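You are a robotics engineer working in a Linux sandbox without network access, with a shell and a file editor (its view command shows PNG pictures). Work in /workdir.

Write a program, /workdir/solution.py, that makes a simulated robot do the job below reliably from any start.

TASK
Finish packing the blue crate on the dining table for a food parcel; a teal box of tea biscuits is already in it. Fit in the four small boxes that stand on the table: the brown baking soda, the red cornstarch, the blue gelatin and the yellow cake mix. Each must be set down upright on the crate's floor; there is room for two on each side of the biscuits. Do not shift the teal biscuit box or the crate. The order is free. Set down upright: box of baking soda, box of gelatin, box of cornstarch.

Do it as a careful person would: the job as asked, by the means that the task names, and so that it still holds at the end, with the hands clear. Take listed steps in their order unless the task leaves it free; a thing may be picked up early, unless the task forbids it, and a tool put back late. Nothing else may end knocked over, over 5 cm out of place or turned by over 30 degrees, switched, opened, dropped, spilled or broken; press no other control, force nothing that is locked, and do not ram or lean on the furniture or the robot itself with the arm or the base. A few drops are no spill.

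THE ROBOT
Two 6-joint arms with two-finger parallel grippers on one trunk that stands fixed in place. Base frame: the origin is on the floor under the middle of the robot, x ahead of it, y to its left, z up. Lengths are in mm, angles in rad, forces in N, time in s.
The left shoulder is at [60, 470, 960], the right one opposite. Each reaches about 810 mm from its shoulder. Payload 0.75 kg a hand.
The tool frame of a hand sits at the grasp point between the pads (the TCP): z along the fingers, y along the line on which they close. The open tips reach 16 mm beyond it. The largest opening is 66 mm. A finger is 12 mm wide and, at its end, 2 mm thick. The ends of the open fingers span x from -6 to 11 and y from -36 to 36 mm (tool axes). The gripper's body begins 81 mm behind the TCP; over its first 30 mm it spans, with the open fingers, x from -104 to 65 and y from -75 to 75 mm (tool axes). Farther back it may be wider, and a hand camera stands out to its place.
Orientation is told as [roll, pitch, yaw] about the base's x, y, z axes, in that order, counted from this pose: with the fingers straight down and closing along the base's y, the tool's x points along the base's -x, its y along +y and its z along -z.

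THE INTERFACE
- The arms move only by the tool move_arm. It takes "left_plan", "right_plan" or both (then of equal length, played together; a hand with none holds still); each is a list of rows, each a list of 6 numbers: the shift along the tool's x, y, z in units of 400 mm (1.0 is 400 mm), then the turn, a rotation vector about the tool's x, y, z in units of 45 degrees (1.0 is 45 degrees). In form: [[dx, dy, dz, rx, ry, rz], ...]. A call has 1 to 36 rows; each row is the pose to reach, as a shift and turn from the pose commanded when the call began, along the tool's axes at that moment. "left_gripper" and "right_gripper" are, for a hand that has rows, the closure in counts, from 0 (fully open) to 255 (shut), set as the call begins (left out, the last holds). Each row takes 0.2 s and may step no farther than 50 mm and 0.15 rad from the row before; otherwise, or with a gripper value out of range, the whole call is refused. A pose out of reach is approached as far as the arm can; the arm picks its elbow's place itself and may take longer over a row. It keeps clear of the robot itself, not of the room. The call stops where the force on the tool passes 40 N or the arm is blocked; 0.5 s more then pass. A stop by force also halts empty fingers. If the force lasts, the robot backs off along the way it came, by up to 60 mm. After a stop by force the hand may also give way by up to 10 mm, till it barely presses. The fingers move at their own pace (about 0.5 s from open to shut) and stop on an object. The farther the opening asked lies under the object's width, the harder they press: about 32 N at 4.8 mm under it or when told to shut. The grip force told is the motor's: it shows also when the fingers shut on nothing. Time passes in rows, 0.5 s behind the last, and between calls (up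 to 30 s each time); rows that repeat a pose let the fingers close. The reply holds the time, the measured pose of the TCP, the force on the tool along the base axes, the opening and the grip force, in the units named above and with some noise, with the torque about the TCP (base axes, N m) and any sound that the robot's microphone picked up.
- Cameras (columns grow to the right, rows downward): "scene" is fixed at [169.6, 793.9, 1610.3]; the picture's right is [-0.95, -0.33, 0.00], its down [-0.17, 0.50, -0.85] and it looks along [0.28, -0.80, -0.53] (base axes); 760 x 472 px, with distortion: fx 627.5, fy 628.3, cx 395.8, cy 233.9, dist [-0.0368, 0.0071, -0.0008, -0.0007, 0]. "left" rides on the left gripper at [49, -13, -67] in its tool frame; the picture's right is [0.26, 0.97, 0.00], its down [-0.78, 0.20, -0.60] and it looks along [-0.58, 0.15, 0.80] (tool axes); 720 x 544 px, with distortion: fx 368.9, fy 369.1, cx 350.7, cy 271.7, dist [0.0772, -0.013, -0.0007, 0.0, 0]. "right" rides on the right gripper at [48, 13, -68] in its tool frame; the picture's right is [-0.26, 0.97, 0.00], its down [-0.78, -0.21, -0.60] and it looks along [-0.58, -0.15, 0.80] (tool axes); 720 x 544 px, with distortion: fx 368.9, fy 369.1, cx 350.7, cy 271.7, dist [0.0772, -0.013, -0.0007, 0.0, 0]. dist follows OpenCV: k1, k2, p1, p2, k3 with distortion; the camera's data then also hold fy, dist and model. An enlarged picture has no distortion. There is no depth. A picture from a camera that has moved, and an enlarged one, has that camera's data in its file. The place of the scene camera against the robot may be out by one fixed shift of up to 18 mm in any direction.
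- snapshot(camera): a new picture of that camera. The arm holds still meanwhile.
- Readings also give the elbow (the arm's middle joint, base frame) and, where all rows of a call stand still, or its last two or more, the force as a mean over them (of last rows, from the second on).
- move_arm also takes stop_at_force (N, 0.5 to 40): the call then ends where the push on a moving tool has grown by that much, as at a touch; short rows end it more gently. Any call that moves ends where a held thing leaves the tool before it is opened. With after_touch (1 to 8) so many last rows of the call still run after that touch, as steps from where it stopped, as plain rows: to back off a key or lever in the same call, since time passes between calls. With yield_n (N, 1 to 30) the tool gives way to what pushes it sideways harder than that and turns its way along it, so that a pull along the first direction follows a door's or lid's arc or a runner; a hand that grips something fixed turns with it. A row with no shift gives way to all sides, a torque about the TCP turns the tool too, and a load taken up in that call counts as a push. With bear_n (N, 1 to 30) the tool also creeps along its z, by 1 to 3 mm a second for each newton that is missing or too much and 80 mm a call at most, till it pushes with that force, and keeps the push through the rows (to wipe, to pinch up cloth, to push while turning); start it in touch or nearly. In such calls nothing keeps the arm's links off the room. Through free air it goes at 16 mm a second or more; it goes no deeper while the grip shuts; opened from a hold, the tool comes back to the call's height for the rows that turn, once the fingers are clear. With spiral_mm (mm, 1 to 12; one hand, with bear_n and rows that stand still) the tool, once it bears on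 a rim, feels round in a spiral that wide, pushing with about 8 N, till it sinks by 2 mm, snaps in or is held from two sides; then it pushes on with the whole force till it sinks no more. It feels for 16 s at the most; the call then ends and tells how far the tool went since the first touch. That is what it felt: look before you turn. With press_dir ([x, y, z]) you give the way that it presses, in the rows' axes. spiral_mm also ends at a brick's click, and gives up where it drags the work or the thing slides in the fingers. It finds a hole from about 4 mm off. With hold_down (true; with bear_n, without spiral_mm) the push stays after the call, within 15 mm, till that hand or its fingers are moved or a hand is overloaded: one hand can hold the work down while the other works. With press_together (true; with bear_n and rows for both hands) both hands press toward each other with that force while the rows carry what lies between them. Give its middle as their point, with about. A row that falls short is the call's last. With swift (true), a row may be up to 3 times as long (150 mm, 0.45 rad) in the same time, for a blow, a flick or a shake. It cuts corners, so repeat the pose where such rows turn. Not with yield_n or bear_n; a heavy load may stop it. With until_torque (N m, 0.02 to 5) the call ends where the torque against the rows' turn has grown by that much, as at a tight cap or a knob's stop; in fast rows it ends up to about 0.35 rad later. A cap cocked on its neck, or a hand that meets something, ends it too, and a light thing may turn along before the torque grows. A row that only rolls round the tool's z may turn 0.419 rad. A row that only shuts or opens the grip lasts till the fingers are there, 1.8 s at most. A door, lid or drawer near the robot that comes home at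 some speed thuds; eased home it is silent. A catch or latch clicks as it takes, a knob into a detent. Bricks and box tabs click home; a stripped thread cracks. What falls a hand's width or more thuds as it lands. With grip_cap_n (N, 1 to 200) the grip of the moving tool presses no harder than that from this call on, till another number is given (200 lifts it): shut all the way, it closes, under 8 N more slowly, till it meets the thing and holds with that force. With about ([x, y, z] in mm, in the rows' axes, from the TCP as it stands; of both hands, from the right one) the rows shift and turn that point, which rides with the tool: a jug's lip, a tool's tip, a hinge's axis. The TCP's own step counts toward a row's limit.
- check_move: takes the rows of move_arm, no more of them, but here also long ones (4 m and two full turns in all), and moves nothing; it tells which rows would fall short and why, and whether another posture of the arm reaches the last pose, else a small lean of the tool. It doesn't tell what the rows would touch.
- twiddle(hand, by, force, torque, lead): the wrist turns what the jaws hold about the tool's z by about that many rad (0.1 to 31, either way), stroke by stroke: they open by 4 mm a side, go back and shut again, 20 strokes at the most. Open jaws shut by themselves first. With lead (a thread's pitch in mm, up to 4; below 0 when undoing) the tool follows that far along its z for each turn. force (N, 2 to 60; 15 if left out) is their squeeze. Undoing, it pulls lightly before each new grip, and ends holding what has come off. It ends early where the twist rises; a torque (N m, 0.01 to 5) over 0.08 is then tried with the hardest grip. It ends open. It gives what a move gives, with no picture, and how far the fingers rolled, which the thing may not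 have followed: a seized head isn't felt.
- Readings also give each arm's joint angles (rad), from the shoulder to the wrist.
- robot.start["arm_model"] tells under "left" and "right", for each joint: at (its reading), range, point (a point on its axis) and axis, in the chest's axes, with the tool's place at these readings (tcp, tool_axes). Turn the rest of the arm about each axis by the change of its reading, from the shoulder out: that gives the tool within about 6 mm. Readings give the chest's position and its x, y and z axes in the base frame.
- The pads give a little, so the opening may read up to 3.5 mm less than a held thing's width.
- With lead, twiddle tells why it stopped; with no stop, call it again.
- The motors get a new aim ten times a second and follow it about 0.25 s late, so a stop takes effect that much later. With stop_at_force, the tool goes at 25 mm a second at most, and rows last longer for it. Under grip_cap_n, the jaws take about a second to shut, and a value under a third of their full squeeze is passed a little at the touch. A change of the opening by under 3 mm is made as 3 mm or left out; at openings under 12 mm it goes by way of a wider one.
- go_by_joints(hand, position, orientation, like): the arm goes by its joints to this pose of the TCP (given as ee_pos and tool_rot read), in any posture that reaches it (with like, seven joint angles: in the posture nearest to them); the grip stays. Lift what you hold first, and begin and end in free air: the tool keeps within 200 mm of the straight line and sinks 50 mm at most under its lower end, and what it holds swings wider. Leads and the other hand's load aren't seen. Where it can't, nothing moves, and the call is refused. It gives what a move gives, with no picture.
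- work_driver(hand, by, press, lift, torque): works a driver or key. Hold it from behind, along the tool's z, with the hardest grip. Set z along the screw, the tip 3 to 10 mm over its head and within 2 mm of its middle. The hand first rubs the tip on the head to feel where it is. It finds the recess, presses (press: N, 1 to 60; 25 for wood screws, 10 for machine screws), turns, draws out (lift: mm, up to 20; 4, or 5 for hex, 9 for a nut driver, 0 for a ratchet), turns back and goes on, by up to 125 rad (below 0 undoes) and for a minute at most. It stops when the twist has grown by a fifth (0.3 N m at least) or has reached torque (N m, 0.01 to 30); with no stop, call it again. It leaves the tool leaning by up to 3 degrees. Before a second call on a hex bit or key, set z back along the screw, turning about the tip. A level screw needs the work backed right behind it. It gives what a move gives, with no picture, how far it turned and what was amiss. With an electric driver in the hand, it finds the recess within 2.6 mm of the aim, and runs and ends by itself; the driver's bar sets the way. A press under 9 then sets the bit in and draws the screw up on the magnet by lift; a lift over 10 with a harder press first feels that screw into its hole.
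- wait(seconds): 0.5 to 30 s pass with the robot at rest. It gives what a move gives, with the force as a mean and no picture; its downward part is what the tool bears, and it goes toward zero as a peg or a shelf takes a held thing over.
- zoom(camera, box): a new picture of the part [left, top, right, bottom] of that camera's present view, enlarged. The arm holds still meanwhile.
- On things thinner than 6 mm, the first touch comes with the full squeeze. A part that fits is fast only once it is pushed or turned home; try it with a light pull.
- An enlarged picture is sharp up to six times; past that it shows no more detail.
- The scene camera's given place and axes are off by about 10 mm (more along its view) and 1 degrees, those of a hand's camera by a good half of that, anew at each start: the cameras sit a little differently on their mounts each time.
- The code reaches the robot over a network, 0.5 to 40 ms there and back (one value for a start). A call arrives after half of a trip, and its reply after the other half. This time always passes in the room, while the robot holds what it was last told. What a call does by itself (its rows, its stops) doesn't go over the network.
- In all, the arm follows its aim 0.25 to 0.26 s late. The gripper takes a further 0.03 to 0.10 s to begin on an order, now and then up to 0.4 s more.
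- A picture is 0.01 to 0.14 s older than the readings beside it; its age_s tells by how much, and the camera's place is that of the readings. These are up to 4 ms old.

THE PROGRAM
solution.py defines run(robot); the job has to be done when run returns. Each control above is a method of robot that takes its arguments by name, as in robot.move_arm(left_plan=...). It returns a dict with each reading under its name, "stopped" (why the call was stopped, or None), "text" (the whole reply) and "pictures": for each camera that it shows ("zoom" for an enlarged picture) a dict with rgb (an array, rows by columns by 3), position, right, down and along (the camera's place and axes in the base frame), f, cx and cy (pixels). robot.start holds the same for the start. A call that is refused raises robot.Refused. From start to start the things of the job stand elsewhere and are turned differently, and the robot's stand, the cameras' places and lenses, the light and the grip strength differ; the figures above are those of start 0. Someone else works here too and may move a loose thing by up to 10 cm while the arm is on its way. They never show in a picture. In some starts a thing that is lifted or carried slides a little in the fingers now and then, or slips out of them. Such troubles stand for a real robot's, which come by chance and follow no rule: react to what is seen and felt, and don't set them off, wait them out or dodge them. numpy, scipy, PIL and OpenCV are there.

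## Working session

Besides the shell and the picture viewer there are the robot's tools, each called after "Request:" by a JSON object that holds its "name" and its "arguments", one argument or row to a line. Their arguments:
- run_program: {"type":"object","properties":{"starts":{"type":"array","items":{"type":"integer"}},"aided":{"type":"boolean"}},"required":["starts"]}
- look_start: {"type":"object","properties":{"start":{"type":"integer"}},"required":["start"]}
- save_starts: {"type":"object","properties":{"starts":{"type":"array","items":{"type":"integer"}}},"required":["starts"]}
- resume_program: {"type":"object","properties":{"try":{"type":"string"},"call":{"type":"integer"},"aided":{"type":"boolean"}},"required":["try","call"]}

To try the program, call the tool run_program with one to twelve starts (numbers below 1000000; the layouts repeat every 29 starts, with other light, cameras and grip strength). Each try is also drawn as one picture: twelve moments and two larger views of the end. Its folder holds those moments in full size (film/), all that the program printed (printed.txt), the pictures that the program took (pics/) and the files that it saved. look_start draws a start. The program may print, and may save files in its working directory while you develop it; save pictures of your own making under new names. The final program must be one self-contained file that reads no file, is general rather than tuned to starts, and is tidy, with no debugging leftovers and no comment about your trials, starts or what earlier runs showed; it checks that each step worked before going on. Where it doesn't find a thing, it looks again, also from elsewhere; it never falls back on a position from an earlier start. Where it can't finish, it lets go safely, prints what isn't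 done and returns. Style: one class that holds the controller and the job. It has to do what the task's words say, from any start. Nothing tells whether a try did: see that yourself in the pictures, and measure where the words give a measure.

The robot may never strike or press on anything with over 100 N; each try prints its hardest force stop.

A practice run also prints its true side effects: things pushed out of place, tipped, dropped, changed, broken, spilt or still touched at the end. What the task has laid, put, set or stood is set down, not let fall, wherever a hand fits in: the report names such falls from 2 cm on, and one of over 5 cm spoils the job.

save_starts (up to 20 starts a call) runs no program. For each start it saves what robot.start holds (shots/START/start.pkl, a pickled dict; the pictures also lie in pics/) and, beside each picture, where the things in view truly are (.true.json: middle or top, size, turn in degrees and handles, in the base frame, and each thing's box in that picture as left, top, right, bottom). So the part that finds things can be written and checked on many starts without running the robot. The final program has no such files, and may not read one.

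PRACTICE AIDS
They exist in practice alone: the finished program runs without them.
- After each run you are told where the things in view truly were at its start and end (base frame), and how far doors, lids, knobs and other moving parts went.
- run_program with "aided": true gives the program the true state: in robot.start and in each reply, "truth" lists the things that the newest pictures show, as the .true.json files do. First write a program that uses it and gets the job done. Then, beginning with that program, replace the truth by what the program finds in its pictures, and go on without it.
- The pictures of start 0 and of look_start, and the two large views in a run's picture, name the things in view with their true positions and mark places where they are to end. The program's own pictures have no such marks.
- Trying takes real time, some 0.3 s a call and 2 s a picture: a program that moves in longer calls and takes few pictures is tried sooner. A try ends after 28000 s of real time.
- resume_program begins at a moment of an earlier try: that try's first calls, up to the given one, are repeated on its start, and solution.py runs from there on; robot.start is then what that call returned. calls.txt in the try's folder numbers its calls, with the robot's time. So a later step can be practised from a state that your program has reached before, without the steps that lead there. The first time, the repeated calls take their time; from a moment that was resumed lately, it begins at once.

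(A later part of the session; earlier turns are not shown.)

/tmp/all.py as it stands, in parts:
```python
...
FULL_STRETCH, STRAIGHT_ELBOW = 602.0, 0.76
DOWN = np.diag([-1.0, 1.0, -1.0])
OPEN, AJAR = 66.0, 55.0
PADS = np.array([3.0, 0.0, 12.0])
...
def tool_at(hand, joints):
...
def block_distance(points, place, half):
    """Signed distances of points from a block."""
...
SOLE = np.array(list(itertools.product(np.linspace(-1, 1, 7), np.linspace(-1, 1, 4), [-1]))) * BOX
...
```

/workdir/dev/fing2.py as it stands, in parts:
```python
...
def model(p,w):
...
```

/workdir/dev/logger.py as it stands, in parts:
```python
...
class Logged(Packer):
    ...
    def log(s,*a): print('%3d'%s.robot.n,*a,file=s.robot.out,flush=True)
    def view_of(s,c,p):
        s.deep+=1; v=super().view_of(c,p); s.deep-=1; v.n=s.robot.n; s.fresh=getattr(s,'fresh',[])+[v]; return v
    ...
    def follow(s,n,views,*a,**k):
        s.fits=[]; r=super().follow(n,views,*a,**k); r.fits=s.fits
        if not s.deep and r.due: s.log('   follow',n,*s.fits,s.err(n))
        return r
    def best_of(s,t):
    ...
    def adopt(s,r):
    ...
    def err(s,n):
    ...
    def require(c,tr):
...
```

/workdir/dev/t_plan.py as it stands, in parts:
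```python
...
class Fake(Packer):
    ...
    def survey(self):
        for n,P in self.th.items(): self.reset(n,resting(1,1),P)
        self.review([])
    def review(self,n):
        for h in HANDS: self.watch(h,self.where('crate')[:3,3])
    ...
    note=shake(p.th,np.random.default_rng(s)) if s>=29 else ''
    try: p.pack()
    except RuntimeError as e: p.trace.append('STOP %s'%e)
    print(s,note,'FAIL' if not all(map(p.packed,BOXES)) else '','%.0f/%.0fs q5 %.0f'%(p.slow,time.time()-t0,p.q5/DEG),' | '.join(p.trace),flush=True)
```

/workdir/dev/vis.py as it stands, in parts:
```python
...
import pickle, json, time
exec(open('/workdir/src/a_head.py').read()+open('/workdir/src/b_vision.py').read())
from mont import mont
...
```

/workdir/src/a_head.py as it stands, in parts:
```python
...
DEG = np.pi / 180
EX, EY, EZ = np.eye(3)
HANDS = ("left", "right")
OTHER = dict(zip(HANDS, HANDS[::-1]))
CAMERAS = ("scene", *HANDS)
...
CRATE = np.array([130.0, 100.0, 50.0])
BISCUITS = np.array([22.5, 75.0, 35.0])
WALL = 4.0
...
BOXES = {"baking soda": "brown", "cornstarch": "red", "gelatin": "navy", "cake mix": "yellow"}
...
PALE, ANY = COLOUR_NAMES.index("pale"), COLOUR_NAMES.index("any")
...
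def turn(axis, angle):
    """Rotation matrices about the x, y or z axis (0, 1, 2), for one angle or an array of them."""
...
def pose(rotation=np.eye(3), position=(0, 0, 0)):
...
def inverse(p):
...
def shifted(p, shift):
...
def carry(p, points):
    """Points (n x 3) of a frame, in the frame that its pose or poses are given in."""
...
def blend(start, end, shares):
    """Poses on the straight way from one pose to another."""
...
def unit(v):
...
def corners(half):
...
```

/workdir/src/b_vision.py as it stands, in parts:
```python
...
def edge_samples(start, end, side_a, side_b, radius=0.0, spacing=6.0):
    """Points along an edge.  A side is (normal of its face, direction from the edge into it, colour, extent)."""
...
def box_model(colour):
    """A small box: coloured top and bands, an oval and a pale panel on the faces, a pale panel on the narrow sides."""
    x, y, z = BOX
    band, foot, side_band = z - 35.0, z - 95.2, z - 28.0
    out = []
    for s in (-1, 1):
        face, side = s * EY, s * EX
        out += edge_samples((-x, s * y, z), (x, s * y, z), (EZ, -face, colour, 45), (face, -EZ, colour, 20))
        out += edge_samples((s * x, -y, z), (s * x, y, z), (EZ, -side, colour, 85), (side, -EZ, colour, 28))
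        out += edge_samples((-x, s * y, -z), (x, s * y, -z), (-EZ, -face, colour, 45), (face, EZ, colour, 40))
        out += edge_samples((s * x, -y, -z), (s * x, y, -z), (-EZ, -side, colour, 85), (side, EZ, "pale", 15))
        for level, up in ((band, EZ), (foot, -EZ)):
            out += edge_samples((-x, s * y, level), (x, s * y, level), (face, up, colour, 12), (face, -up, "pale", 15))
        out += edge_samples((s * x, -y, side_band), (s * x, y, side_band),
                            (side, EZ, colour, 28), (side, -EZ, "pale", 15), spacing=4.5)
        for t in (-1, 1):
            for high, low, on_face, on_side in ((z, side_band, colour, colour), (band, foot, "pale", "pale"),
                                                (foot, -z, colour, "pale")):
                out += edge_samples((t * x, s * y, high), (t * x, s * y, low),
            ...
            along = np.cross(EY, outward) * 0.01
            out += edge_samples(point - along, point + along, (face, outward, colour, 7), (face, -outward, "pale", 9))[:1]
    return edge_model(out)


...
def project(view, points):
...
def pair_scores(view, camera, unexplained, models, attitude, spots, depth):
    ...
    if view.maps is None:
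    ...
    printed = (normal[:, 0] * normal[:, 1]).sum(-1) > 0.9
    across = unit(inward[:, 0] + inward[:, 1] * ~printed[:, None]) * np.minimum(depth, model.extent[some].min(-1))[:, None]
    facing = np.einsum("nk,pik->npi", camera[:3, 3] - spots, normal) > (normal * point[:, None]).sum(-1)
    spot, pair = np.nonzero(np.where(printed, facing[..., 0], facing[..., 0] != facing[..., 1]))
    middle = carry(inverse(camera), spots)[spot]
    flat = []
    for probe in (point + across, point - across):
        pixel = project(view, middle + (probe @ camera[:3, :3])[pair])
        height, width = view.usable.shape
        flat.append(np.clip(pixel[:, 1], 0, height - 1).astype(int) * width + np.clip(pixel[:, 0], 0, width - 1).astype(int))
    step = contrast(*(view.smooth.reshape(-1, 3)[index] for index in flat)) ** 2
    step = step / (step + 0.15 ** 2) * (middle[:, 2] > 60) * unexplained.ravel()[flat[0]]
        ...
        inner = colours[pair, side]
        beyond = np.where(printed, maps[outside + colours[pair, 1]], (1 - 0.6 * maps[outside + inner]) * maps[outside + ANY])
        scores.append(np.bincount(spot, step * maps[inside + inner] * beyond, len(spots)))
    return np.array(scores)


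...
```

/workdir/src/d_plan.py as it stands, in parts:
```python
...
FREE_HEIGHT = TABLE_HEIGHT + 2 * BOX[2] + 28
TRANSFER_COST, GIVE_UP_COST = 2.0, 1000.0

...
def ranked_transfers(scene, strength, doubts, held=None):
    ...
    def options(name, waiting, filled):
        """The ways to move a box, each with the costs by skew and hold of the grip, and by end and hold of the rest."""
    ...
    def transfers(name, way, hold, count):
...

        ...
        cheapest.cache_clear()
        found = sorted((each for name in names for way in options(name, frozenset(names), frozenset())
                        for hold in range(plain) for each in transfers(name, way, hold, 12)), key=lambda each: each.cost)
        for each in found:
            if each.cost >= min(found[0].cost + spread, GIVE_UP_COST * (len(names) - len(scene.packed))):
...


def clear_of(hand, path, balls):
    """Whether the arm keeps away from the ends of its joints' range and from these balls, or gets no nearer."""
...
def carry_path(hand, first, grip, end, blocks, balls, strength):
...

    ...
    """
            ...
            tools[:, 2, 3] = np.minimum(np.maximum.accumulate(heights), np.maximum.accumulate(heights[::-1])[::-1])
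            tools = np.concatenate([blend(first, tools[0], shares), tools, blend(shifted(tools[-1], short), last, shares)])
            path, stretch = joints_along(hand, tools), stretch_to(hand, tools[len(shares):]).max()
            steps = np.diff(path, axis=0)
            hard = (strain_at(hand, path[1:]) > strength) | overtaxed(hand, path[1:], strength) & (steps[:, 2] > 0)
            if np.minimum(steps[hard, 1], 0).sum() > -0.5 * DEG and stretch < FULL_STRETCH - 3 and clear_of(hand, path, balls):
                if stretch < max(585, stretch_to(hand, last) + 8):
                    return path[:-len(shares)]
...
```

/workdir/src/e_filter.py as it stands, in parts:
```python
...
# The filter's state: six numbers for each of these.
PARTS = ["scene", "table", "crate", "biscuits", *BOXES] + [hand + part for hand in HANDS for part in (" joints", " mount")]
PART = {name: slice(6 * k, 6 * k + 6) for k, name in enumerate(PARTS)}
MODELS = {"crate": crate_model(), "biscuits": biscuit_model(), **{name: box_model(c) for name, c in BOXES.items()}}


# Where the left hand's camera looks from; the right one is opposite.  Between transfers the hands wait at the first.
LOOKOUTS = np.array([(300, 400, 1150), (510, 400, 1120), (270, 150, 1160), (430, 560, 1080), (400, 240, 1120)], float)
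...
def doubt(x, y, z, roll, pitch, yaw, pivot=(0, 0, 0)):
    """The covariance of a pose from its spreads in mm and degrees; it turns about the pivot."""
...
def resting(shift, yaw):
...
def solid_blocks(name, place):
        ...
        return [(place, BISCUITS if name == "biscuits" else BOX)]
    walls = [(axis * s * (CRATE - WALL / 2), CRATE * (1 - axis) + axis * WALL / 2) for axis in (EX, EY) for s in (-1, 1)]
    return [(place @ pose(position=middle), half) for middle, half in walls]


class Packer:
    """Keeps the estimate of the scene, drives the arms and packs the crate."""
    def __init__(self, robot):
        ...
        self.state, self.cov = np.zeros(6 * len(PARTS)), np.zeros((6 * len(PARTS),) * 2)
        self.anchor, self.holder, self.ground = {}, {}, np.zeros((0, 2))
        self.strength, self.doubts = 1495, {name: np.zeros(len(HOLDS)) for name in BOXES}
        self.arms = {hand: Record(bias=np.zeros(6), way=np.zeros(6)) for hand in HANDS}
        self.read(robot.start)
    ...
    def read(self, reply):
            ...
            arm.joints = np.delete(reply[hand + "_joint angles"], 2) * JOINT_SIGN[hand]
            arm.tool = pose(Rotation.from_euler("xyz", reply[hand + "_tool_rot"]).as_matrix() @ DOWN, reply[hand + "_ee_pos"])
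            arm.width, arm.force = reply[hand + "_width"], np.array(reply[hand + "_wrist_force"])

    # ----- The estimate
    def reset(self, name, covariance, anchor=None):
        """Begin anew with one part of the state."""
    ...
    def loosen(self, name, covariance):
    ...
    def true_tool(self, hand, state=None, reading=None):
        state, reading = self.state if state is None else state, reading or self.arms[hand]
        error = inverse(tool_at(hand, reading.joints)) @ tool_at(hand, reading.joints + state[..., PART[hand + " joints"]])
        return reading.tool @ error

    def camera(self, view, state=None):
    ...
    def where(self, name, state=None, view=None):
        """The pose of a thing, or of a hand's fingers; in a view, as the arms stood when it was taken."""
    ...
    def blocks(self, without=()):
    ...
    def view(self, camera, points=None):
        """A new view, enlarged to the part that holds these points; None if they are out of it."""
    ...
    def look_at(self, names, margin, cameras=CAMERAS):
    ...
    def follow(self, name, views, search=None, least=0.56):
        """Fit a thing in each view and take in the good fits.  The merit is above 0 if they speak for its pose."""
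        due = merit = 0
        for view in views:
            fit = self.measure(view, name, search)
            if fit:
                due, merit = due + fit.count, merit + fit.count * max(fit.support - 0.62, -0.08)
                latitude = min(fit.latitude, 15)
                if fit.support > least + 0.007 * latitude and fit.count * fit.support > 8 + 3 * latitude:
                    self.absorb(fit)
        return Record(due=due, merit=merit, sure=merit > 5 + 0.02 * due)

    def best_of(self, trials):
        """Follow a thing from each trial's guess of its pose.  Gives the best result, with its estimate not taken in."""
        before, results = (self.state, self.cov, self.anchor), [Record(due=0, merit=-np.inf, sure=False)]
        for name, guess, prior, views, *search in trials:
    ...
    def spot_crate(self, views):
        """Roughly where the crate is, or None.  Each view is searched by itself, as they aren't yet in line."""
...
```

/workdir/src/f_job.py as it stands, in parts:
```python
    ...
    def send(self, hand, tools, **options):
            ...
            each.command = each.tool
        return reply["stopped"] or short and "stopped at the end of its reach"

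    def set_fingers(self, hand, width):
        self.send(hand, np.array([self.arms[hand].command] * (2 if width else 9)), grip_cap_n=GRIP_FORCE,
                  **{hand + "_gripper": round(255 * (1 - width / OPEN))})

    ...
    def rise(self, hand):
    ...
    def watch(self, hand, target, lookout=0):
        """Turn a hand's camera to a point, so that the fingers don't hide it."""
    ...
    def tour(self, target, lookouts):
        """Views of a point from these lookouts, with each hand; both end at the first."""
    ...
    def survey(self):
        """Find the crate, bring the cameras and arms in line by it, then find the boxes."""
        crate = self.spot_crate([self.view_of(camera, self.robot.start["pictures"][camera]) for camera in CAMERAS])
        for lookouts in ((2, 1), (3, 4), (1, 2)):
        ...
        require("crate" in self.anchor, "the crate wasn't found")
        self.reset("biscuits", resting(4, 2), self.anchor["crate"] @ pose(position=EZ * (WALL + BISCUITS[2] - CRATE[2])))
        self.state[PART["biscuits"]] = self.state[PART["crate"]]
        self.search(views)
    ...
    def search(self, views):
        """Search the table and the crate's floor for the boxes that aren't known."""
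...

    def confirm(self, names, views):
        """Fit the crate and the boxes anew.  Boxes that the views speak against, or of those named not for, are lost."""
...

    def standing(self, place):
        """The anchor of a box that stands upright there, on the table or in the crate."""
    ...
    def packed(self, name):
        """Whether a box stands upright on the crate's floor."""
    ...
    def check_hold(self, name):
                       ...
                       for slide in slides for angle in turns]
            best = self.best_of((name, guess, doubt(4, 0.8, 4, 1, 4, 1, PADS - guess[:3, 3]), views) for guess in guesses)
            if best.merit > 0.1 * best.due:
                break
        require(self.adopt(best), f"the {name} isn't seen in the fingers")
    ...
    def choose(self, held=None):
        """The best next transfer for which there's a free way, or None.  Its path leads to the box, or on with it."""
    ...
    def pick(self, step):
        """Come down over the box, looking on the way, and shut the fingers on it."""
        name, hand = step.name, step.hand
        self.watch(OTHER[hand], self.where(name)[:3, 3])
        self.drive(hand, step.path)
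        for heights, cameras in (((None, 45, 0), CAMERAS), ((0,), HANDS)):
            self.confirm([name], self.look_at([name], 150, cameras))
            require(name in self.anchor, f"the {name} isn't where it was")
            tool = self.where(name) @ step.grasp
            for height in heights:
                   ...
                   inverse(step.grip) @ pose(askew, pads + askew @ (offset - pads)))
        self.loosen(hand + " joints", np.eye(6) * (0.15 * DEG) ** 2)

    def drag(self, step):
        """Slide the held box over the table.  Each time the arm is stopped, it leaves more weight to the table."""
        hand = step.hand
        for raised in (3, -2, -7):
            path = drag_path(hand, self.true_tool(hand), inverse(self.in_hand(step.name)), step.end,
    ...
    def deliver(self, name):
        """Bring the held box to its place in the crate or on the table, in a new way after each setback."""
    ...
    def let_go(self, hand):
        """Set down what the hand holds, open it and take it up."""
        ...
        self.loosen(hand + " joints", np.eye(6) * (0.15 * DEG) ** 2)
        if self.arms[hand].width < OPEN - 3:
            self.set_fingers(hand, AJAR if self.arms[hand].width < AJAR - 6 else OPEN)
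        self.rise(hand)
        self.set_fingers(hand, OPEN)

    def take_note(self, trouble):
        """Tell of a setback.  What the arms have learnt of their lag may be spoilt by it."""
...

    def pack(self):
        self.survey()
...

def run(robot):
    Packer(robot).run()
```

```bash
cd /workdir; cp -r src /tmp/src_v3; python - <<'E'
import re
def sub(f,a,b):
    t=open('src/'+f).read(); assert t.count(a)==1,(f,a,t.count(a)); open('src/'+f,'w').write(t.replace(a,b))
# long lines
sub('b_vision.py','''            out += edge_samples(point - along, point + along, (face, outward, colour, 7), (face, -outward, "pale", 9))[:1]
''','''            sides = (face, outward, colour, 7), (face, -outward, "pale", 9)
            out += edge_samples(point - along, point + along, *sides)[:1]
''')
sub('b_vision.py','''    across = unit(inward[:, 0] + inward[:, 1] * ~printed[:, None]) * np.minimum(depth, model.extent[some].min(-1))[:, None]
''','''    across = unit(inward[:, 0] + inward[:, 1] * ~printed[:, None])
    across *= np.minimum(depth, model.extent[some].min(-1))[:, None]
''')
sub('b_vision.py','''    flat = []
    for probe in (point + across, point - across):
        pixel = project(view, middle + (probe @ camera[:3, :3])[pair])
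        height, width = view.usable.shape
        flat.append(np.clip(pixel[:, 1], 0, height - 1).astype(int) * width + np.clip(pixel[:, 0], 0, width - 1).astype(int))
''','''    flat, (height, width) = [], view.usable.shape
    for probe in (point + across, point - across):
        column, row = project(view, middle + (probe @ camera[:3, :3])[pair]).T
        flat.append(np.clip(row, 0, height - 1).astype(int) * width + np.clip(column, 0, width - 1).astype(int))
''')
sub('b_vision.py','''        beyond = np.where(printed, maps[outside + colours[pair, 1]], (1 - 0.6 * maps[outside + inner]) * maps[outside + ANY])
''','''        unlike = (1 - 0.6 * maps[outside + inner]) * maps[outside + ANY]
        beyond = np.where(printed, maps[outside + colours[pair, 1]], unlike)
''')
sub('d_plan.py','''        found = sorted((each for name in names for way in options(name, frozenset(names), frozenset())
                        for hold in range(plain) for each in transfers(name, way, hold, 12)), key=lambda each: each.cost)
''','''        found = [each for name in names for way in options(name, frozenset(names), frozenset())
                 for hold in range(plain) for each in transfers(name, way, hold, 12)]
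        found.sort(key=lambda each: each.cost)
''')
sub('d_plan.py','''            tools = np.concatenate([blend(first, tools[0], shares), tools, blend(shifted(tools[-1], short), last, shares)])
''','''            up, down = blend(first, tools[0], shares), blend(shifted(tools[-1], short), last, shares)
            tools = np.concatenate([up, tools, down])
''')
sub('d_plan.py','''            if np.minimum(steps[hard, 1], 0).sum() > -0.5 * DEG and stretch < FULL_STRETCH - 3 and clear_of(hand, path, balls):
''','''            heave = -np.minimum(steps[hard, 1], 0).sum()
            if heave < 0.5 * DEG and stretch < FULL_STRETCH - 3 and clear_of(hand, path, balls):
''')
sub('e_filter.py','''PARTS = ["scene", "table", "crate", "biscuits", *BOXES] + [hand + part for hand in HANDS for part in (" joints", " mount")]
''','''PARTS = ["scene", "table", "crate", "biscuits", *BOXES, "left joints", "left mount", "right joints", "right mount"]
''')
sub('e_filter.py','''for name, c in BOXES.items()}}


# Where''','''for name, c in BOXES.items()}}

# Where''')
sub('e_filter.py','''    walls = [(axis * s * (CRATE - WALL / 2), CRATE * (1 - axis) + axis * WALL / 2) for axis in (EX, EY) for s in (-1, 1)]
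    return [(place @ pose(position=middle), half) for middle, half in walls]
''','''    return [(place @ pose(position=axis * s * (CRATE - WALL / 2)), CRATE * (1 - axis) + axis * WALL / 2)
            for axis in (EX, EY) for s in (-1, 1)]
''')
sub('e_filter.py','''            arm.tool = pose(Rotation.from_euler("xyz", reply[hand + "_tool_rot"]).as_matrix() @ DOWN, reply[hand + "_ee_pos"])
            arm.width, arm.force = reply[hand + "_width"], np.array(reply[hand + "_wrist_force"])
''','''            axes = Rotation.from_euler("xyz", reply[hand + "_tool_rot"]).as_matrix() @ DOWN
            arm.tool, arm.width = pose(axes, reply[hand + "_ee_pos"]), reply[hand + "_width"]
''')
sub('e_filter.py','''        error = inverse(tool_at(hand, reading.joints)) @ tool_at(hand, reading.joints + state[..., PART[hand + " joints"]])
        return reading.tool @ error
''','''        joints = reading.joints + state[..., PART[hand + " joints"]]
        return reading.tool @ inverse(tool_at(hand, reading.joints)) @ tool_at(hand, joints)
''')
sub('e_filter.py','''        """Follow a thing from each trial's guess of its pose.  Gives the best result, with its estimate not taken in."""
''','''        """Follow a thing from each trial's guess of its pose.  Gives the best result, not yet taken in."""
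''')
sub('e_filter.py','''        due = merit = 0
''','''        due = found = merit = 0
''')
sub('e_filter.py','''                due, merit = due + fit.count, merit + fit.count * max(fit.support - 0.62, -0.08)
''','''                due, found = due + fit.count, found + fit.count * fit.support
                merit += fit.count * max(fit.support - 0.62, -0.08)
''')
sub('e_filter.py','''        return Record(due=due, merit=merit, sure=merit > 5 + 0.02 * due)
''','''        return Record(due=due, merit=merit, sure=merit > 5 + 0.02 * due, gone=found < 0.5 * due - 20)
''')
sub('e_filter.py','''        self.anchor, self.holder, self.ground = {}, {}, np.zeros((0, 2))
''','''        self.anchor, self.holder, self.handled, self.ground = {}, {}, [], np.zeros((0, 2))
''')
sub('f_job.py','''        self.reset("biscuits", resting(4, 2), self.anchor["crate"] @ pose(position=EZ * (WALL + BISCUITS[2] - CRATE[2])))
''','''        self.reset("biscuits", resting(4, 2), shifted(self.anchor["crate"], EZ * (WALL + BISCUITS[2] - CRATE[2])))
''')
sub('f_job.py','''            best = self.best_of((name, guess, doubt(4, 0.8, 4, 1, 4, 1, PADS - guess[:3, 3]), views) for guess in guesses)
''','''            best = self.best_of((name, guess, doubt(4, 0.8, 4, 1, 4, 1, PADS - guess[:3, 3]), views)
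                                for guess in guesses)
''')
sub('f_job.py','''        return reply["stopped"] or short and "stopped at the end of its reach"
''','''        if reply["stopped"]:
            return reply["stopped"].split(";")[0]
        return "stopped at the end of its reach" if short else None
''')
t=open('src/f_job.py').read()
a=t.index('    def confirm('); b=t.index('    def standing(')
t=t[:a]+'''    def missing(self):
        return [name for name in BOXES if name not in self.anchor]

    def confirm(self, views):
        """Fit the things anew.  Those that are gone are forgotten, and so is a handled box that isn't seen upright."""
        if self.follow("crate", views).gone:
            self.anchor = {}
        require(self.anchor, "the crate isn't where it was")
        for name in [name for name in BOXES if name in self.anchor]:
            if name in self.handled:
                there = self.adopt(self.best_of([(name, self.standing(self.where(name)), resting(4, 4), views)]))
            else:
                there = not self.follow(name, views).gone
            if not there:
                del self.anchor[name]

    def review(self):
        """With both hands out of the way, check on all things and search for the missing ones."""
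        middle = self.where("crate")[:3, 3]
        for hand in HANDS:
            self.watch(hand, middle)
        views = self.look_at(self.anchor, 170)
        self.confirm(views)
        for lookouts in ((), (2, 1), (3, 4)):
            if self.missing():
                views += self.tour(middle, lookouts) + [self.view("scene")] if lookouts else []
                self.search(views)

'''+t[b:]
a=t.index('    def pack(self)'); b=t.index('def run(robot)')
t=t[:a]+'''    def transfer(self):
        """Check on the things, then take one box on toward the crate.  Tells whether there was one to take."""
        if "crate" not in self.anchor:
            self.survey()
        if self.handled or self.missing():
            self.review()
        self.ground = np.vstack([self.ground, *(carry(at, corners(half))[:, :2] for at, half in self.blocks())])
        step = not all(map(self.packed, set(BOXES) & set(self.anchor))) and self.choose()
        if not step:
            return False
        self.handled = [step.name]
        self.doubts[step.name][step.hold] += REPEAT_COST + SETBACK_COST
        self.pick(step)
        if step.drags:
            self.drag(step)
        else:
            self.deliver(step.name)
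        self.doubts[step.name][step.hold] -= SETBACK_COST
        return True

    def run(self):
        """Each round begins by freeing the hands, whatever came of the one before; the last rounds do only that."""
        for rounds_left in range(32, 0, -1):
            try:
                for hand in HANDS:
                    self.let_go(hand)
                if rounds_left < 3 or not self.transfer():
                    break
            except (RuntimeError, self.robot.Refused) as trouble:
                self.take_note(trouble)
        left = [name for name in BOXES if not self.packed(name)]
        print(f"Not done: {', '.join(left)} not packed." if left else "All four boxes stand upright in the crate.")


'''+t[b:]
open('src/f_job.py','w').write(t)
sub('f_job.py','''        name, hand = step.name, step.hand
        self.watch(OTHER[hand], self.where(name)[:3, 3])
''','''        name, hand, missing = step.name, step.hand, self.missing()
        self.watch(OTHER[hand], self.where(name)[:3, 3])
''')
sub('f_job.py','''            self.confirm([name], self.look_at([name], 150, cameras))
            require(name in self.anchor, f"the {name} isn't where it was")
''','''            self.confirm(self.look_at([name], 150, cameras))
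            require(self.missing() == missing, "a box isn't where it was")
''')
sub('f_job.py','''        self.loosen(hand + " joints", np.eye(6) * (0.15 * DEG) ** 2)
        if self.arms[hand].width < OPEN - 3:
            self.set_fingers(hand, AJAR if self.arms[hand].width < AJAR - 6 else OPEN)
        self.rise(hand)
        self.set_fingers(hand, OPEN)
''','''        if self.arms[hand].width < OPEN - 3:
            self.loosen(hand + " joints", np.eye(6) * (0.15 * DEG) ** 2)
            self.set_fingers(hand, AJAR if self.arms[hand].width < AJAR - 6 else OPEN)
            self.rise(hand)
            self.set_fingers(hand, OPEN)
''')
sub('d_plan.py','TRANSFER_COST, GIVE_UP_COST = 2.0, 1000.0','TRANSFER_COST, REPEAT_COST, SETBACK_COST, GIVE_UP_COST = 2.0, 0.2, 0.5, 1000.0')
E
awk 'length > 120 {print FILENAME": "FNR": "length}' src/*.py; grep -n "\.force" src/*.py dev/logger.py
```

```text
dev/logger.py:58:            s.log(' drive',hand,len(path),'to',g[:3,3],'miss',m.mean(0),'max %.1f'%np.abs(m).max(),'q',s.true_joints(hand)/DEG,'bias',A.bias/DEG,'F',A.force,'w',A.width,'S %.0f'%strain_at(hand,s.true_joints(hand)))
```

```bash
cd /workdir; python - <<'E'
def sub(f,a,b):
    t=open(f).read(); assert t.count(a)==1,(f,a,t.count(a)); open(f,'w').write(t.replace(a,b))
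sub('src/f_job.py','''        if self.arms[hand].width < OPEN - 3:
            self.loosen(''','''        if self.arms[hand].asked < OPEN:
            self.loosen(''')
sub('src/f_job.py','''    def set_fingers(self, hand, width):
''','''    def set_fingers(self, hand, width):
        self.arms[hand].asked = width
''')
sub('src/e_filter.py','Record(bias=np.zeros(6), way=np.zeros(6))','Record(bias=np.zeros(6), way=np.zeros(6), asked=OPEN)')
sub('src/f_job.py','''self.spot_crate([self.view_of(camera, self.robot.start["pictures"][camera]) for camera in CAMERAS])''','''self.spot_crate([self.view(camera) for camera in CAMERAS])''')
sub('dev/logger.py','''    def view_of(s,c,p):''','''    def read(s,r):
        super().read(r)
        for h,a in s.arms.items(): a.force=np.array(r[h+'_wrist_force'])
    def view_of(s,c,p):''')
sub('dev/logger.py',"s.log('   follow',n,*s.fits,s.err(n))","s.log('   follow',n,*s.fits,s.err(n),'GONE' if r.gone else '')")
sub('dev/t_plan.py','''        self.review([])
    def review(self,n):''','''        self.review()
    def review(self):''')
sub('dev/t_plan.py','''    try: p.pack()
    except RuntimeError as e: p.trace.append('STOP %s'%e)
''','''    with contextlib.redirect_stdout(None): p.run()
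''')
open('dev/fakemove.py','w').write('''
class Logged(Logged):
    """Makes the program believe that a thing stands elsewhere, as if someone had moved it since."""
    count=0
    def choose(s,held=None):
        if not held:
            s.count+=1
            if s.count==1: s.r2=np.random.default_rng(int(abs(s.robot.start['left_ee_pos'][0]*1000+s.robot.start['pictures']['scene']['f']*100)))
            rng=s.r2
            if s.count in (1,3,5,7):
                loose=[n for n in BOXES if n in s.anchor and not s.packed(n)]
                first=Packer.choose(s)
                n='crate' if s.count==5 else first.name if first and rng.random()<.7 else rng.choice(loose)
                group=[n] if n!='crate' else ['crate','biscuits']+[m for m in BOXES if s.packed(m)]
                for _ in range(300):
                    a,r=rng.uniform(0,7),rng.uniform(15,100); d=r*np.array([np.cos(a),np.sin(a),0]); P=shifted(s.where(n),d)
                    if n=='crate': ok=all(block_distance(carry(s.where(m),SOLE+30*EZ),P,CRATE).min()>10 for m in loose)
                    else:
                        pts=carry(P,SOLE+30*EZ); ok=min(block_distance(pts,*b).min() for b in s.blocks([n]))>15 and block_distance(pts,s.where('crate'),CRATE).min()>0
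                    if ok:
                        for m in group: s.anchor[m]=shifted(s.anchor[m],d)
                        if n!='crate': s.anchor[n]=pose(turn(2,rng.uniform(-.4,.4))@s.anchor[n][:3,:3],s.anchor[n][:3,3])
                        s.log('FAKE MOVE',n,d); break
        return super().choose(held)
''')
E
python dev/build.py dev/logger.py dev/fakemove.py; python -c "import solution"; cd dev; timeout 500 python t_plan.py "3,18,25"
```

```text
3   2/10s q5 9 cost 12.2 | ca L55>IN(-74,-37,-60) 514/554 135/154 | co R64>IN(74,50,0) 438/550 105/151 | ba R55>IN(74,-37,60) 354/495 100/136 | ge L64>IN(-74,60,0) 535/550 142/147
18   3/17s q5 10 cost 29.4 | co R72>IN(74,37,60) 371/547 104/154 | ca L64>tab(-72,168,30) 432/572 119/146 | ca R64>IN(74,-60,0) 528/510 148/143 | ba R72sk-35>drag(72,-216,60) 568/476 154/130 | ba R45>IN(-74,-50,0) 525/442 136/118 | ge L55>IN(-74,37,-60) 438/528 119/147
25   5/29s q5 10 cost 23.4 | ca L45>tab(-96,192,30) 451/543 116/137 | ca R72>IN(74,37,60) 525/547 148/154 | ba R72sk-23>drag(72,-336,60) 572/505 150/134 | ba R64>IN(74,-60,0) 515/510 135/143 | co R15>IN(-74,-50,0) 423/520 94/128 | ge L72>IN(-74,37,-60) 448/499 130/144
```

Request:
{"name": "run_program", "arguments": {
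  "starts": [79,80,81,82,83,84,85,86],
  "aided": true
}}

```text
start 79: the program did not end by itself; ended at 1008 s after 460 calls; force stops 0; side effects: none; picture: runs/015_start79/film.png
truly, at the start (base frame, mm): box of baking soda middle [599.0, -276.0, 825.0], turned 3.0 degrees; recycling crate middle [530.0, -100.0, 805.0], turned 0.0 degrees; box of gelatin middle [569.0, 221.0, 825.0], turned -85.0 degrees; box of cornstarch middle [476.0, -305.0, 825.0], turned 45.0 degrees; box of cake mix middle [476.0, 129.0, 825.0], turned 180.0 degrees; box of tea biscuits middle [530.0, -100.0, 794.0], turned 90.0 degrees
truly, at the end (base frame, mm): box of baking soda middle [604.0, -50.0, 829.0], turned 0.0 degrees; recycling crate middle [530.0, -100.0, 805.0], turned 0.0 degrees; box of gelatin middle [455.0, -138.0, 829.0], turned -60.0 degrees; box of cornstarch middle [605.0, -148.0, 829.0], turned 0.0 degrees; box of cake mix middle [476.0, 129.0, 825.0], turned 180.0 degrees; box of tea biscuits middle [530.0, -100.0, 794.0], turned 90.0 degrees
truly, parts that move: far table leaf slides from 0 (shut) to 300 (open) mm: 0 at the start, 0 to 0 on the way, 0 at the end
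Setback: a box isn't where it was.
Setback: a box isn't where it was.
Setback: the crate isn't where it was.
Setback: the crate wasn't found.
Setback: the crate wasn't found.
Setback: the crate wasn't found.
Setback: the crate wasn't found.
Setback: the crate wasn't found.
Setback: the crate wasn't found.

start 80: the program ran to its end; ended at 431 s after 254 calls; force stops 0; side effects: none; picture: runs/015_start80/film.png
truly, at the start (base frame, mm): box of baking soda middle [618.0, -439.0, 825.0], turned -105.0 degrees; recycling crate middle [480.0, -150.0, 805.0], turned 0.0 degrees; box of gelatin middle [550.0, 70.0, 825.0], turned 0.0 degrees; box of cornstarch middle [365.0, -404.0, 825.0], turned -89.0 degrees; box of cake mix middle [414.0, 33.0, 825.0], turned 45.0 degrees; box of tea biscuits middle [480.0, -150.0, 794.0], turned 90.0 degrees
truly, at the end (base frame, mm): box of baking soda middle [554.0, -100.0, 829.0], turned -180.0 degrees; recycling crate middle [480.0, -150.0, 805.0], turned 0.0 degrees; box of gelatin middle [407.0, -113.0, 829.0], turned -60.0 degrees; box of cornstarch middle [405.0, -198.0, 829.0], turned 180.0 degrees; box of cake mix middle [554.0, -185.0, 829.0], turned 60.0 degrees; box of tea biscuits middle [480.0, -150.0, 794.0], turned 90.0 degrees
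Setback: a box isn't where it was.
Setback: a box isn't where it was.
Setback: the crate isn't where it was.
Setback: a box isn't where it was.
All four boxes stand upright in the crate.

start 81: the program ran to its end; ended at 606 s after 366 calls; force stops 4, the hardest at 40 N; side effects: none; picture: runs/015_start81/film.png
truly, at the start (base frame, mm): box of baking soda middle [650.0, -270.0, 825.0], turned 0.0 degrees; recycling crate middle [580.0, -50.0, 805.0], turned 0.0 degrees; box of gelatin middle [680.0, 192.0, 825.0], turned -71.0 degrees; box of cornstarch middle [533.0, -276.0, 825.0], turned 90.0 degrees; box of cake mix middle [499.0, 263.0, 825.0], turned -42.0 degrees; box of tea biscuits middle [580.0, -50.0, 794.0], turned 90.0 degrees
truly, at the end (base frame, mm): box of baking soda middle [654.0, -108.0, 829.0], turned 0.0 degrees; recycling crate middle [580.0, -50.0, 805.0], turned 0.0 degrees; box of gelatin middle [506.0, 10.0, 829.0], turned 0.0 degrees; box of cornstarch middle [657.0, -12.0, 829.0], turned 60.0 degrees; box of cake mix middle [506.0, -88.0, 829.0], turned -60.0 degrees
truly, parts that move: near table leaf slides from 0 (shut) to 300 (open) mm: 0 at the start, 0 to 0 on the way, 0 at the end; far table leaf slides from 0 (shut) to 300 (open) mm: 0 at the start, 0 to 0 on the way, 0 at the end
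Setback: a box isn't where it was.
Setback: the crate isn't where it was.
Setback: the left arm was stopped in row 4 (left hand): the force on the tool passed its limit at 40 N (the readings are from after the stop).
Setback: a box isn't where it was.
All four boxes stand upright in the crate.

start 82: the program ran to its end; ended at 489 s after 271 calls; force stops 0; side effects: none; picture: runs/015_start82/film.png
truly, at the start (base frame, mm): box of baking soda middle [607.0, -403.0, 825.0], turned 138.0 degrees; recycling crate middle [530.0, -150.0, 805.0], turned 0.0 degrees; box of gelatin middle [600.0, 70.0, 825.0], turned 0.0 degrees; box of cornstarch middle [439.0, -504.0, 825.0], turned -176.0 degrees; box of cake mix middle [479.0, 193.0, 825.0], turned 176.0 degrees; box of tea biscuits middle [530.0, -150.0, 794.0], turned 90.0 degrees
truly, at the end (base frame, mm): box of baking soda middle [603.0, -187.0, 829.0], turned -121.0 degrees; recycling crate middle [530.0, -150.0, 805.0], turned 0.0 degrees; box of gelatin middle [604.0, -100.0, 829.0], turned -1.0 degrees; box of cornstarch middle [455.0, -199.0, 829.0], turned -180.0 degrees; box of cake mix middle [456.0, -113.0, 829.0], turned 120.0 degrees; box of tea biscuits middle [530.0, -150.0, 794.0], turned 90.0 degrees
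truly, parts that move: near table leaf slides from 0 (shut) to 300 (open) mm: 0 at the start, 0 to 0 on the way, 0 at the end
Setback: a box isn't where it was.
Setback: a box isn't where it was.
Setback: the crate isn't where it was.
All four boxes stand upright in the crate.

start 83: the program ran to its end; ended at 566 s after 309 calls; force stops 0; side effects: none; picture: runs/015_start83/film.png
truly, at the start (base frame, mm): box of baking soda middle [697.0, -451.0, 825.0], turned -95.0 degrees; recycling crate middle [580.0, -100.0, 805.0], turned 0.0 degrees; box of gelatin middle [658.0, 244.0, 825.0], turned 174.0 degrees; box of cornstarch middle [457.0, -410.0, 825.0], turned 102.0 degrees; box of cake mix middle [458.0, 122.0, 825.0], turned 91.0 degrees; box of tea biscuits middle [580.0, -100.0, 794.0], turned 90.0 degrees
truly, at the end (base frame, mm): box of baking soda middle [656.0, -160.0, 829.0], turned 180.0 degrees; recycling crate middle [580.0, -100.0, 805.0], turned 0.0 degrees; box of gelatin middle [505.0, -64.0, 829.0], turned 120.0 degrees; box of cornstarch middle [507.0, -152.0, 829.0], turned -180.0 degrees; box of cake mix middle [652.0, -63.0, 829.0], turned -120.0 degrees
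truly, parts that move: near table leaf slides from 0 (shut) to 300 (open) mm: 0 at the start, 0 to 0 on the way, 0 at the end; far table leaf slides from 0 (shut) to 300 (open) mm: 0 at the start, 0 to 0 on the way, 0 at the end
Setback: a box isn't where it was.
Setback: a box isn't where it was.
Setback: the crate isn't where it was.
Setback: a box isn't where it was.
All four boxes stand upright in the crate.

start 84: the program ran to its end; ended at 407 s after 237 calls; force stops 0; side effects: none; picture: runs/015_start84/film.png
truly, at the start (base frame, mm): box of baking soda middle [638.0, -276.0, 825.0], turned -41.0 degrees; recycling crate middle [530.0, -50.0, 805.0], turned 0.0 degrees; box of gelatin middle [600.0, 170.0, 825.0], turned 0.0 degrees; box of cornstarch middle [513.0, -376.0, 825.0], turned -7.0 degrees; box of cake mix middle [450.0, 142.0, 825.0], turned 6.0 degrees; box of tea biscuits middle [530.0, -50.0, 794.0], turned 90.0 degrees
truly, at the end (base frame, mm): box of baking soda middle [603.0, -96.0, 829.0], turned 0.0 degrees; recycling crate middle [530.0, -50.0, 805.0], turned 0.0 degrees; box of gelatin middle [453.0, -12.0, 829.0], turned -60.0 degrees; box of cornstarch middle [458.0, -99.0, 829.0], turned 0.0 degrees; box of cake mix middle [604.0, -16.0, 829.0], turned -60.0 degrees
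truly, parts that move: near table leaf slides from 0 (shut) to 300 (open) mm: 0 at the start, 0 to 0 on the way, 0 at the end
Setback: a box isn't where it was.
Setback: a box isn't where it was.
Setback: the crate isn't where it was.
All four boxes stand upright in the crate.

start 85: the program ran to its end; ended at 518 s after 297 calls; force stops 0; side effects: none; picture: runs/015_start85/film.png
truly, at the start (base frame, mm): box of baking soda middle [685.0, -353.0, 825.0], turned -91.0 degrees; recycling crate middle [580.0, -100.0, 805.0], turned 0.0 degrees; box of gelatin middle [563.0, 232.0, 825.0], turned 48.0 degrees; box of cornstarch middle [518.0, -304.0, 825.0], turned 1.0 degrees; box of cake mix middle [457.0, 179.0, 825.0], turned -163.0 degrees; box of tea biscuits middle [580.0, -100.0, 794.0], turned 90.0 degrees
truly, at the end (base frame, mm): box of baking soda middle [652.0, -157.0, 829.0], turned 180.0 degrees; recycling crate middle [580.0, -100.0, 805.0], turned 0.0 degrees; box of gelatin middle [506.0, -65.0, 829.0], turned -60.0 degrees; box of cornstarch middle [505.0, -148.0, 829.0], turned 0.0 degrees; box of cake mix middle [653.0, -63.0, 829.0], turned -120.0 degrees
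truly, parts that move: near table leaf slides from 0 (shut) to 300 (open) mm: 0 at the start, 0 to 0 on the way, 0 at the end; far table leaf slides from 0 (shut) to 300 (open) mm: 0 at the start, 0 to 0 on the way, 0 at the end
Setback: a box isn't where it was.
Setback: the crate isn't where it was.
Setback: a box isn't where it was.
All four boxes stand upright in the crate.

start 86: the program ran to its end; ended at 453 s after 265 calls; force stops 0; side effects: none; picture: runs/015_start86/film.png
truly, at the start (base frame, mm): box of baking soda middle [560.0, -499.0, 825.0], turned -176.0 degrees; recycling crate middle [530.0, -150.0, 805.0], turned 0.0 degrees; box of gelatin middle [582.0, 22.0, 825.0], turned -100.0 degrees; box of cornstarch middle [450.0, -370.0, 825.0], turned 0.0 degrees; box of cake mix middle [456.0, 171.0, 825.0], turned 17.0 degrees; box of tea biscuits middle [530.0, -150.0, 794.0], turned 90.0 degrees
truly, at the end (base frame, mm): box of baking soda middle [604.0, -188.0, 829.0], turned -121.0 degrees; recycling crate middle [530.0, -150.0, 805.0], turned 0.0 degrees; box of gelatin middle [604.0, -92.0, 829.0], turned 179.0 degrees; box of cornstarch middle [454.0, -201.0, 829.0], turned 0.0 degrees; box of cake mix middle [452.0, -116.0, 829.0], turned -60.0 degrees; box of tea biscuits middle [530.0, -150.0, 794.0], turned 90.0 degrees
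truly, parts that move: far table leaf slides from 0 (shut) to 300 (open) mm: 0 at the start, 0 to 0 on the way, 0 at the end
Setback: a box isn't where it was.
Setback: a box isn't where it was.
Setback: the crate isn't where it was.
Setback: a box isn't where it was.
All four boxes stand upright in the crate.
```

```bash
cd /workdir; ls runs/015_start79 | grep -v '^ov' ; tail -5 runs/015_start79/printed.txt; tail -3 runs/015_start79/calls.txt; grep -n "FAKE\|TROUBLE\|SETBACK\|REJECT\|GONE\|CHOOSE\|END" runs/015_start79/log.txt | cut -c1-230 | head -70
```

```text
calls.txt
film
film.png
log.txt
pics
printed.txt
solution.py
Setback: the crate wasn't found.
Setback: the crate wasn't found.
Setback: the crate wasn't found.
Setback: the crate wasn't found.
Setback: the crate wasn't found.
458 1003.9 s move_arm
459 1004.0 s snapshot
460 1008.0 s move_arm
13: 16 FAKE MOVE cornstarch [ 35.3 -54.8   0. ]
14: 16 CHOOSE  cornstarch right lean 55 from [ 513.2 -359.1  821.6] 36 to [607.3 -63.7 825.6] 60 PACKS cost 12.1 2.6s
19: 21    REJECT cornstarch merit -28 s:0.12/163 l:0.15/150 r:0.15/31 [ 512.5 -358.9  821.1]
20: 21 TROUBLE a box isn't where it was
21: 21 SETBACK a box isn't where it was
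29: 26 CHOOSE  cornstarch right lean 45 from [ 476.7 -303.9  820.9] 45 to [ 606.4 -150.2  824.7] -0 PACKS cost 12.5 2.2s
51: 40 CHOOSE held cornstarch right lean 44 from [ 478.  -303.1  843. ] 45 to [ 606.3 -149.8  824.8] -0 PACKS cost 10.4 1.5s
81: 65 FAKE MOVE gelatin [ 77.3 -29.4   0. ]
82: 65 CHOOSE  baking soda right lean 64 from [ 600.5 -276.   820.9] 2 to [606.8 -49.7 824.8] -0 PACKS cost 10.0 1.6s
104: 82 CHOOSE held baking soda right lean 63 from [ 598.9 -272.7  842.3] 3 to [606.8 -49.7 824.8] -0 PACKS cost 7.9 0.8s
108: 87    follow gelatin l:0.06/52 at [650.8 193.1 820.8] yaw 105 tilt 0.0 ERR [ 79.5 -28.7   0. ] 9.6 GONE
117: 93    follow gelatin s:0.01/72 l:0.10/53 at [650.7 193.1 820.8] yaw 105 tilt 0.0 ERR [ 79.5 -28.7   0. ] 9.6 GONE
130:103    follow gelatin s:0.11/128 l:0.04/141 r:0.11/178 at [650.8 193.2 820.8] yaw 105 tilt 0.0 ERR [ 79.4 -28.6   0.1] 9.6 GONE
133:103 CHOOSE  gelatin left lean 55 from [573.2 222.1 820.9] 95 to [ 457.7 -135.7  824.7] -60 PACKS cost 6.7 1.1s
157:119 CHOOSE held gelatin left lean 55 from [572.2 223.2 845. ] -85 to [ 457.6 -135.9  824.9] -60 PACKS cost 4.6 0.6s
188:142 FAKE MOVE crate [-30.2  12.3   0. ]
189:142 CHOOSE  cake mix left lean 64 from [478.7 130.4 821.4] -1 to [428.  -26.8 825. ] -0 PACKS cost 3.2 0.7s
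193:148    follow baking soda s:0.30/93 l:0.78/25 r:0.19/126 at [576.1 -36.9 825. ] yaw -0 tilt 0.0 ERR [0.  0.5 0.1] -0.2 GONE
194:148    follow cornstarch s:0.06/47 r:0.11/49 at [ 577.2 -135.9  825.1] yaw -1 tilt 0.1 ERR [ 0.1 -0.4  0.2] -0.7 GONE
195:148    follow gelatin r:0.02/113 at [ 426.3 -124.2  825. ] yaw -60 tilt 0.0 ERR [-0.8  1.2  0.2] -0.4 GONE
197:148 TROUBLE a box isn't where it was
198:148 SETBACK a box isn't where it was
201:154    follow crate s:0.32/120 l:0.24/153 r:0.40/155 at [502.1 -87.5 800.9] yaw -0 tilt 0.0 ERR [-27.9  12.5  -4.1] -0.4 GONE
202:154 TROUBLE the crate isn't where it was
203:154 SETBACK the crate isn't where it was
210:171    REJECT crate merit 14 s:0.58/130 l:0.59/151 l:0.57/150 l:0.54/168 r:0.80/112 r:0.70/126 r:0.70/158 [ 532.8 -100.1  801.1]
217:184    REJECT crate merit 8 r:0.70/158 s:0.58/131 l:0.55/150 l:0.66/150 l:0.53/168 r:0.71/147 r:0.67/120 [ 533.5 -101.   801.1]
224:198    REJECT crate merit 11 s:0.58/129 l:0.57/150 l:0.56/152 l:0.55/168 r:0.71/127 r:0.79/111 r:0.71/156 [ 533.3 -100.1  801.1]
225:198 TROUBLE the crate wasn't found
226:198 SETBACK the crate wasn't found
233:215    REJECT crate merit 13 s:0.58/131 l:0.58/149 l:0.57/150 l:0.55/168 r:0.79/112 r:0.70/127 r:0.71/156 [ 533.3 -100.3  801.1]
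240:228    REJECT crate merit 13 s:0.59/133 l:0.56/150 l:0.66/151 l:0.54/168 r:0.71/149 r:0.68/120 r:0.70/158 [ 533.2 -100.2  801.1]
247:242    REJECT crate merit 10 l:0.58/150 l:0.56/151 l:0.54/168 r:0.71/127 r:0.79/110 r:0.71/156 s:0.58/131 [ 533.6 -100.7  801.2]
248:242 TROUBLE the crate wasn't found
249:242 SETBACK the crate wasn't found
256:260    REJECT crate merit 20 s:0.58/130 l:0.63/150 l:0.58/149 l:0.54/168 r:0.79/112 r:0.70/126 r:0.70/158 [ 533.7 -100.3  801.2]
263:273    REJECT crate merit 9 s:0.59/131 l:0.55/150 l:0.65/139 l:0.54/168 r:0.71/148 r:0.68/119 r:0.70/158 [ 533.1 -100.4  801.1]
270:287    REJECT crate merit 11 s:0.58/129 l:0.58/150 l:0.55/152 l:0.55/168 r:0.71/127 r:0.80/111 r:0.71/155 [ 533.9 -100.7  801.2]
271:287 TROUBLE the crate wasn't found
272:287 SETBACK the crate wasn't found
279:304    REJECT crate merit 17 s:0.58/131 l:0.61/150 l:0.57/150 l:0.55/168 r:0.80/112 r:0.70/125 r:0.70/156 [ 533.7 -100.6  801.2]
286:317    REJECT crate merit 11 s:0.58/130 l:0.55/150 l:0.67/151 l:0.54/168 r:0.71/149 r:0.67/120 r:0.70/158 [ 534.  -101.3  801.1]
293:331    REJECT crate merit 7 r:0.71/157 s:0.59/132 l:0.57/150 l:0.54/152 l:0.54/168 r:0.70/127 r:0.80/111 [ 533.8 -100.9  801.2]
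294:331 TROUBLE the crate wasn't found
295:331 SETBACK the crate wasn't found
302:348    REJECT crate merit 14 r:0.71/156 s:0.58/131 l:0.59/149 l:0.58/149 l:0.54/168 r:0.80/112 r:0.70/127 [ 533.9 -101.1  801.2]
309:361    REJECT crate merit 11 s:0.58/129 l:0.54/150 l:0.66/149 l:0.55/168 r:0.71/149 r:0.68/120 r:0.70/157 [ 533.7 -100.7  801.2]
316:375    REJECT crate merit 11 s:0.58/129 l:0.58/150 l:0.57/152 l:0.54/168 r:0.71/127 r:0.79/110 r:0.71/156 [ 533.7 -101.1  801.2]
317:375 TROUBLE the crate wasn't found
318:375 SETBACK the crate wasn't found
325:392    REJECT crate merit 15 s:0.58/130 l:0.60/151 l:0.58/150 l:0.54/168 r:0.80/112 r:0.70/125 r:0.70/158 [ 533.9 -100.9  801.2]
332:405    REJECT crate merit 12 s:0.58/130 l:0.56/150 l:0.66/149 l:0.55/168 r:0.71/149 r:0.67/120 r:0.70/158 [ 533.6 -100.5  801.2]
339:419    REJECT crate merit 8 r:0.70/156 s:0.58/131 l:0.57/150 l:0.55/149 l:0.54/168 r:0.71/127 r:0.80/112 [ 533.8 -101.1  801.2]
340:419 TROUBLE the crate wasn't found
341:419 SETBACK the crate wasn't found
348:436    REJECT crate merit 12 s:0.58/129 l:0.58/149 l:0.58/150 l:0.54/168 r:0.79/110 r:0.70/125 r:0.70/156 [ 533.7 -100.9  801.2]
355:449    REJECT crate merit 11 s:0.58/130 l:0.56/150 l:0.66/149 l:0.54/168 r:0.71/149 r:0.67/120 r:0.70/156 [ 533.5 -100.7  801.2]
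```

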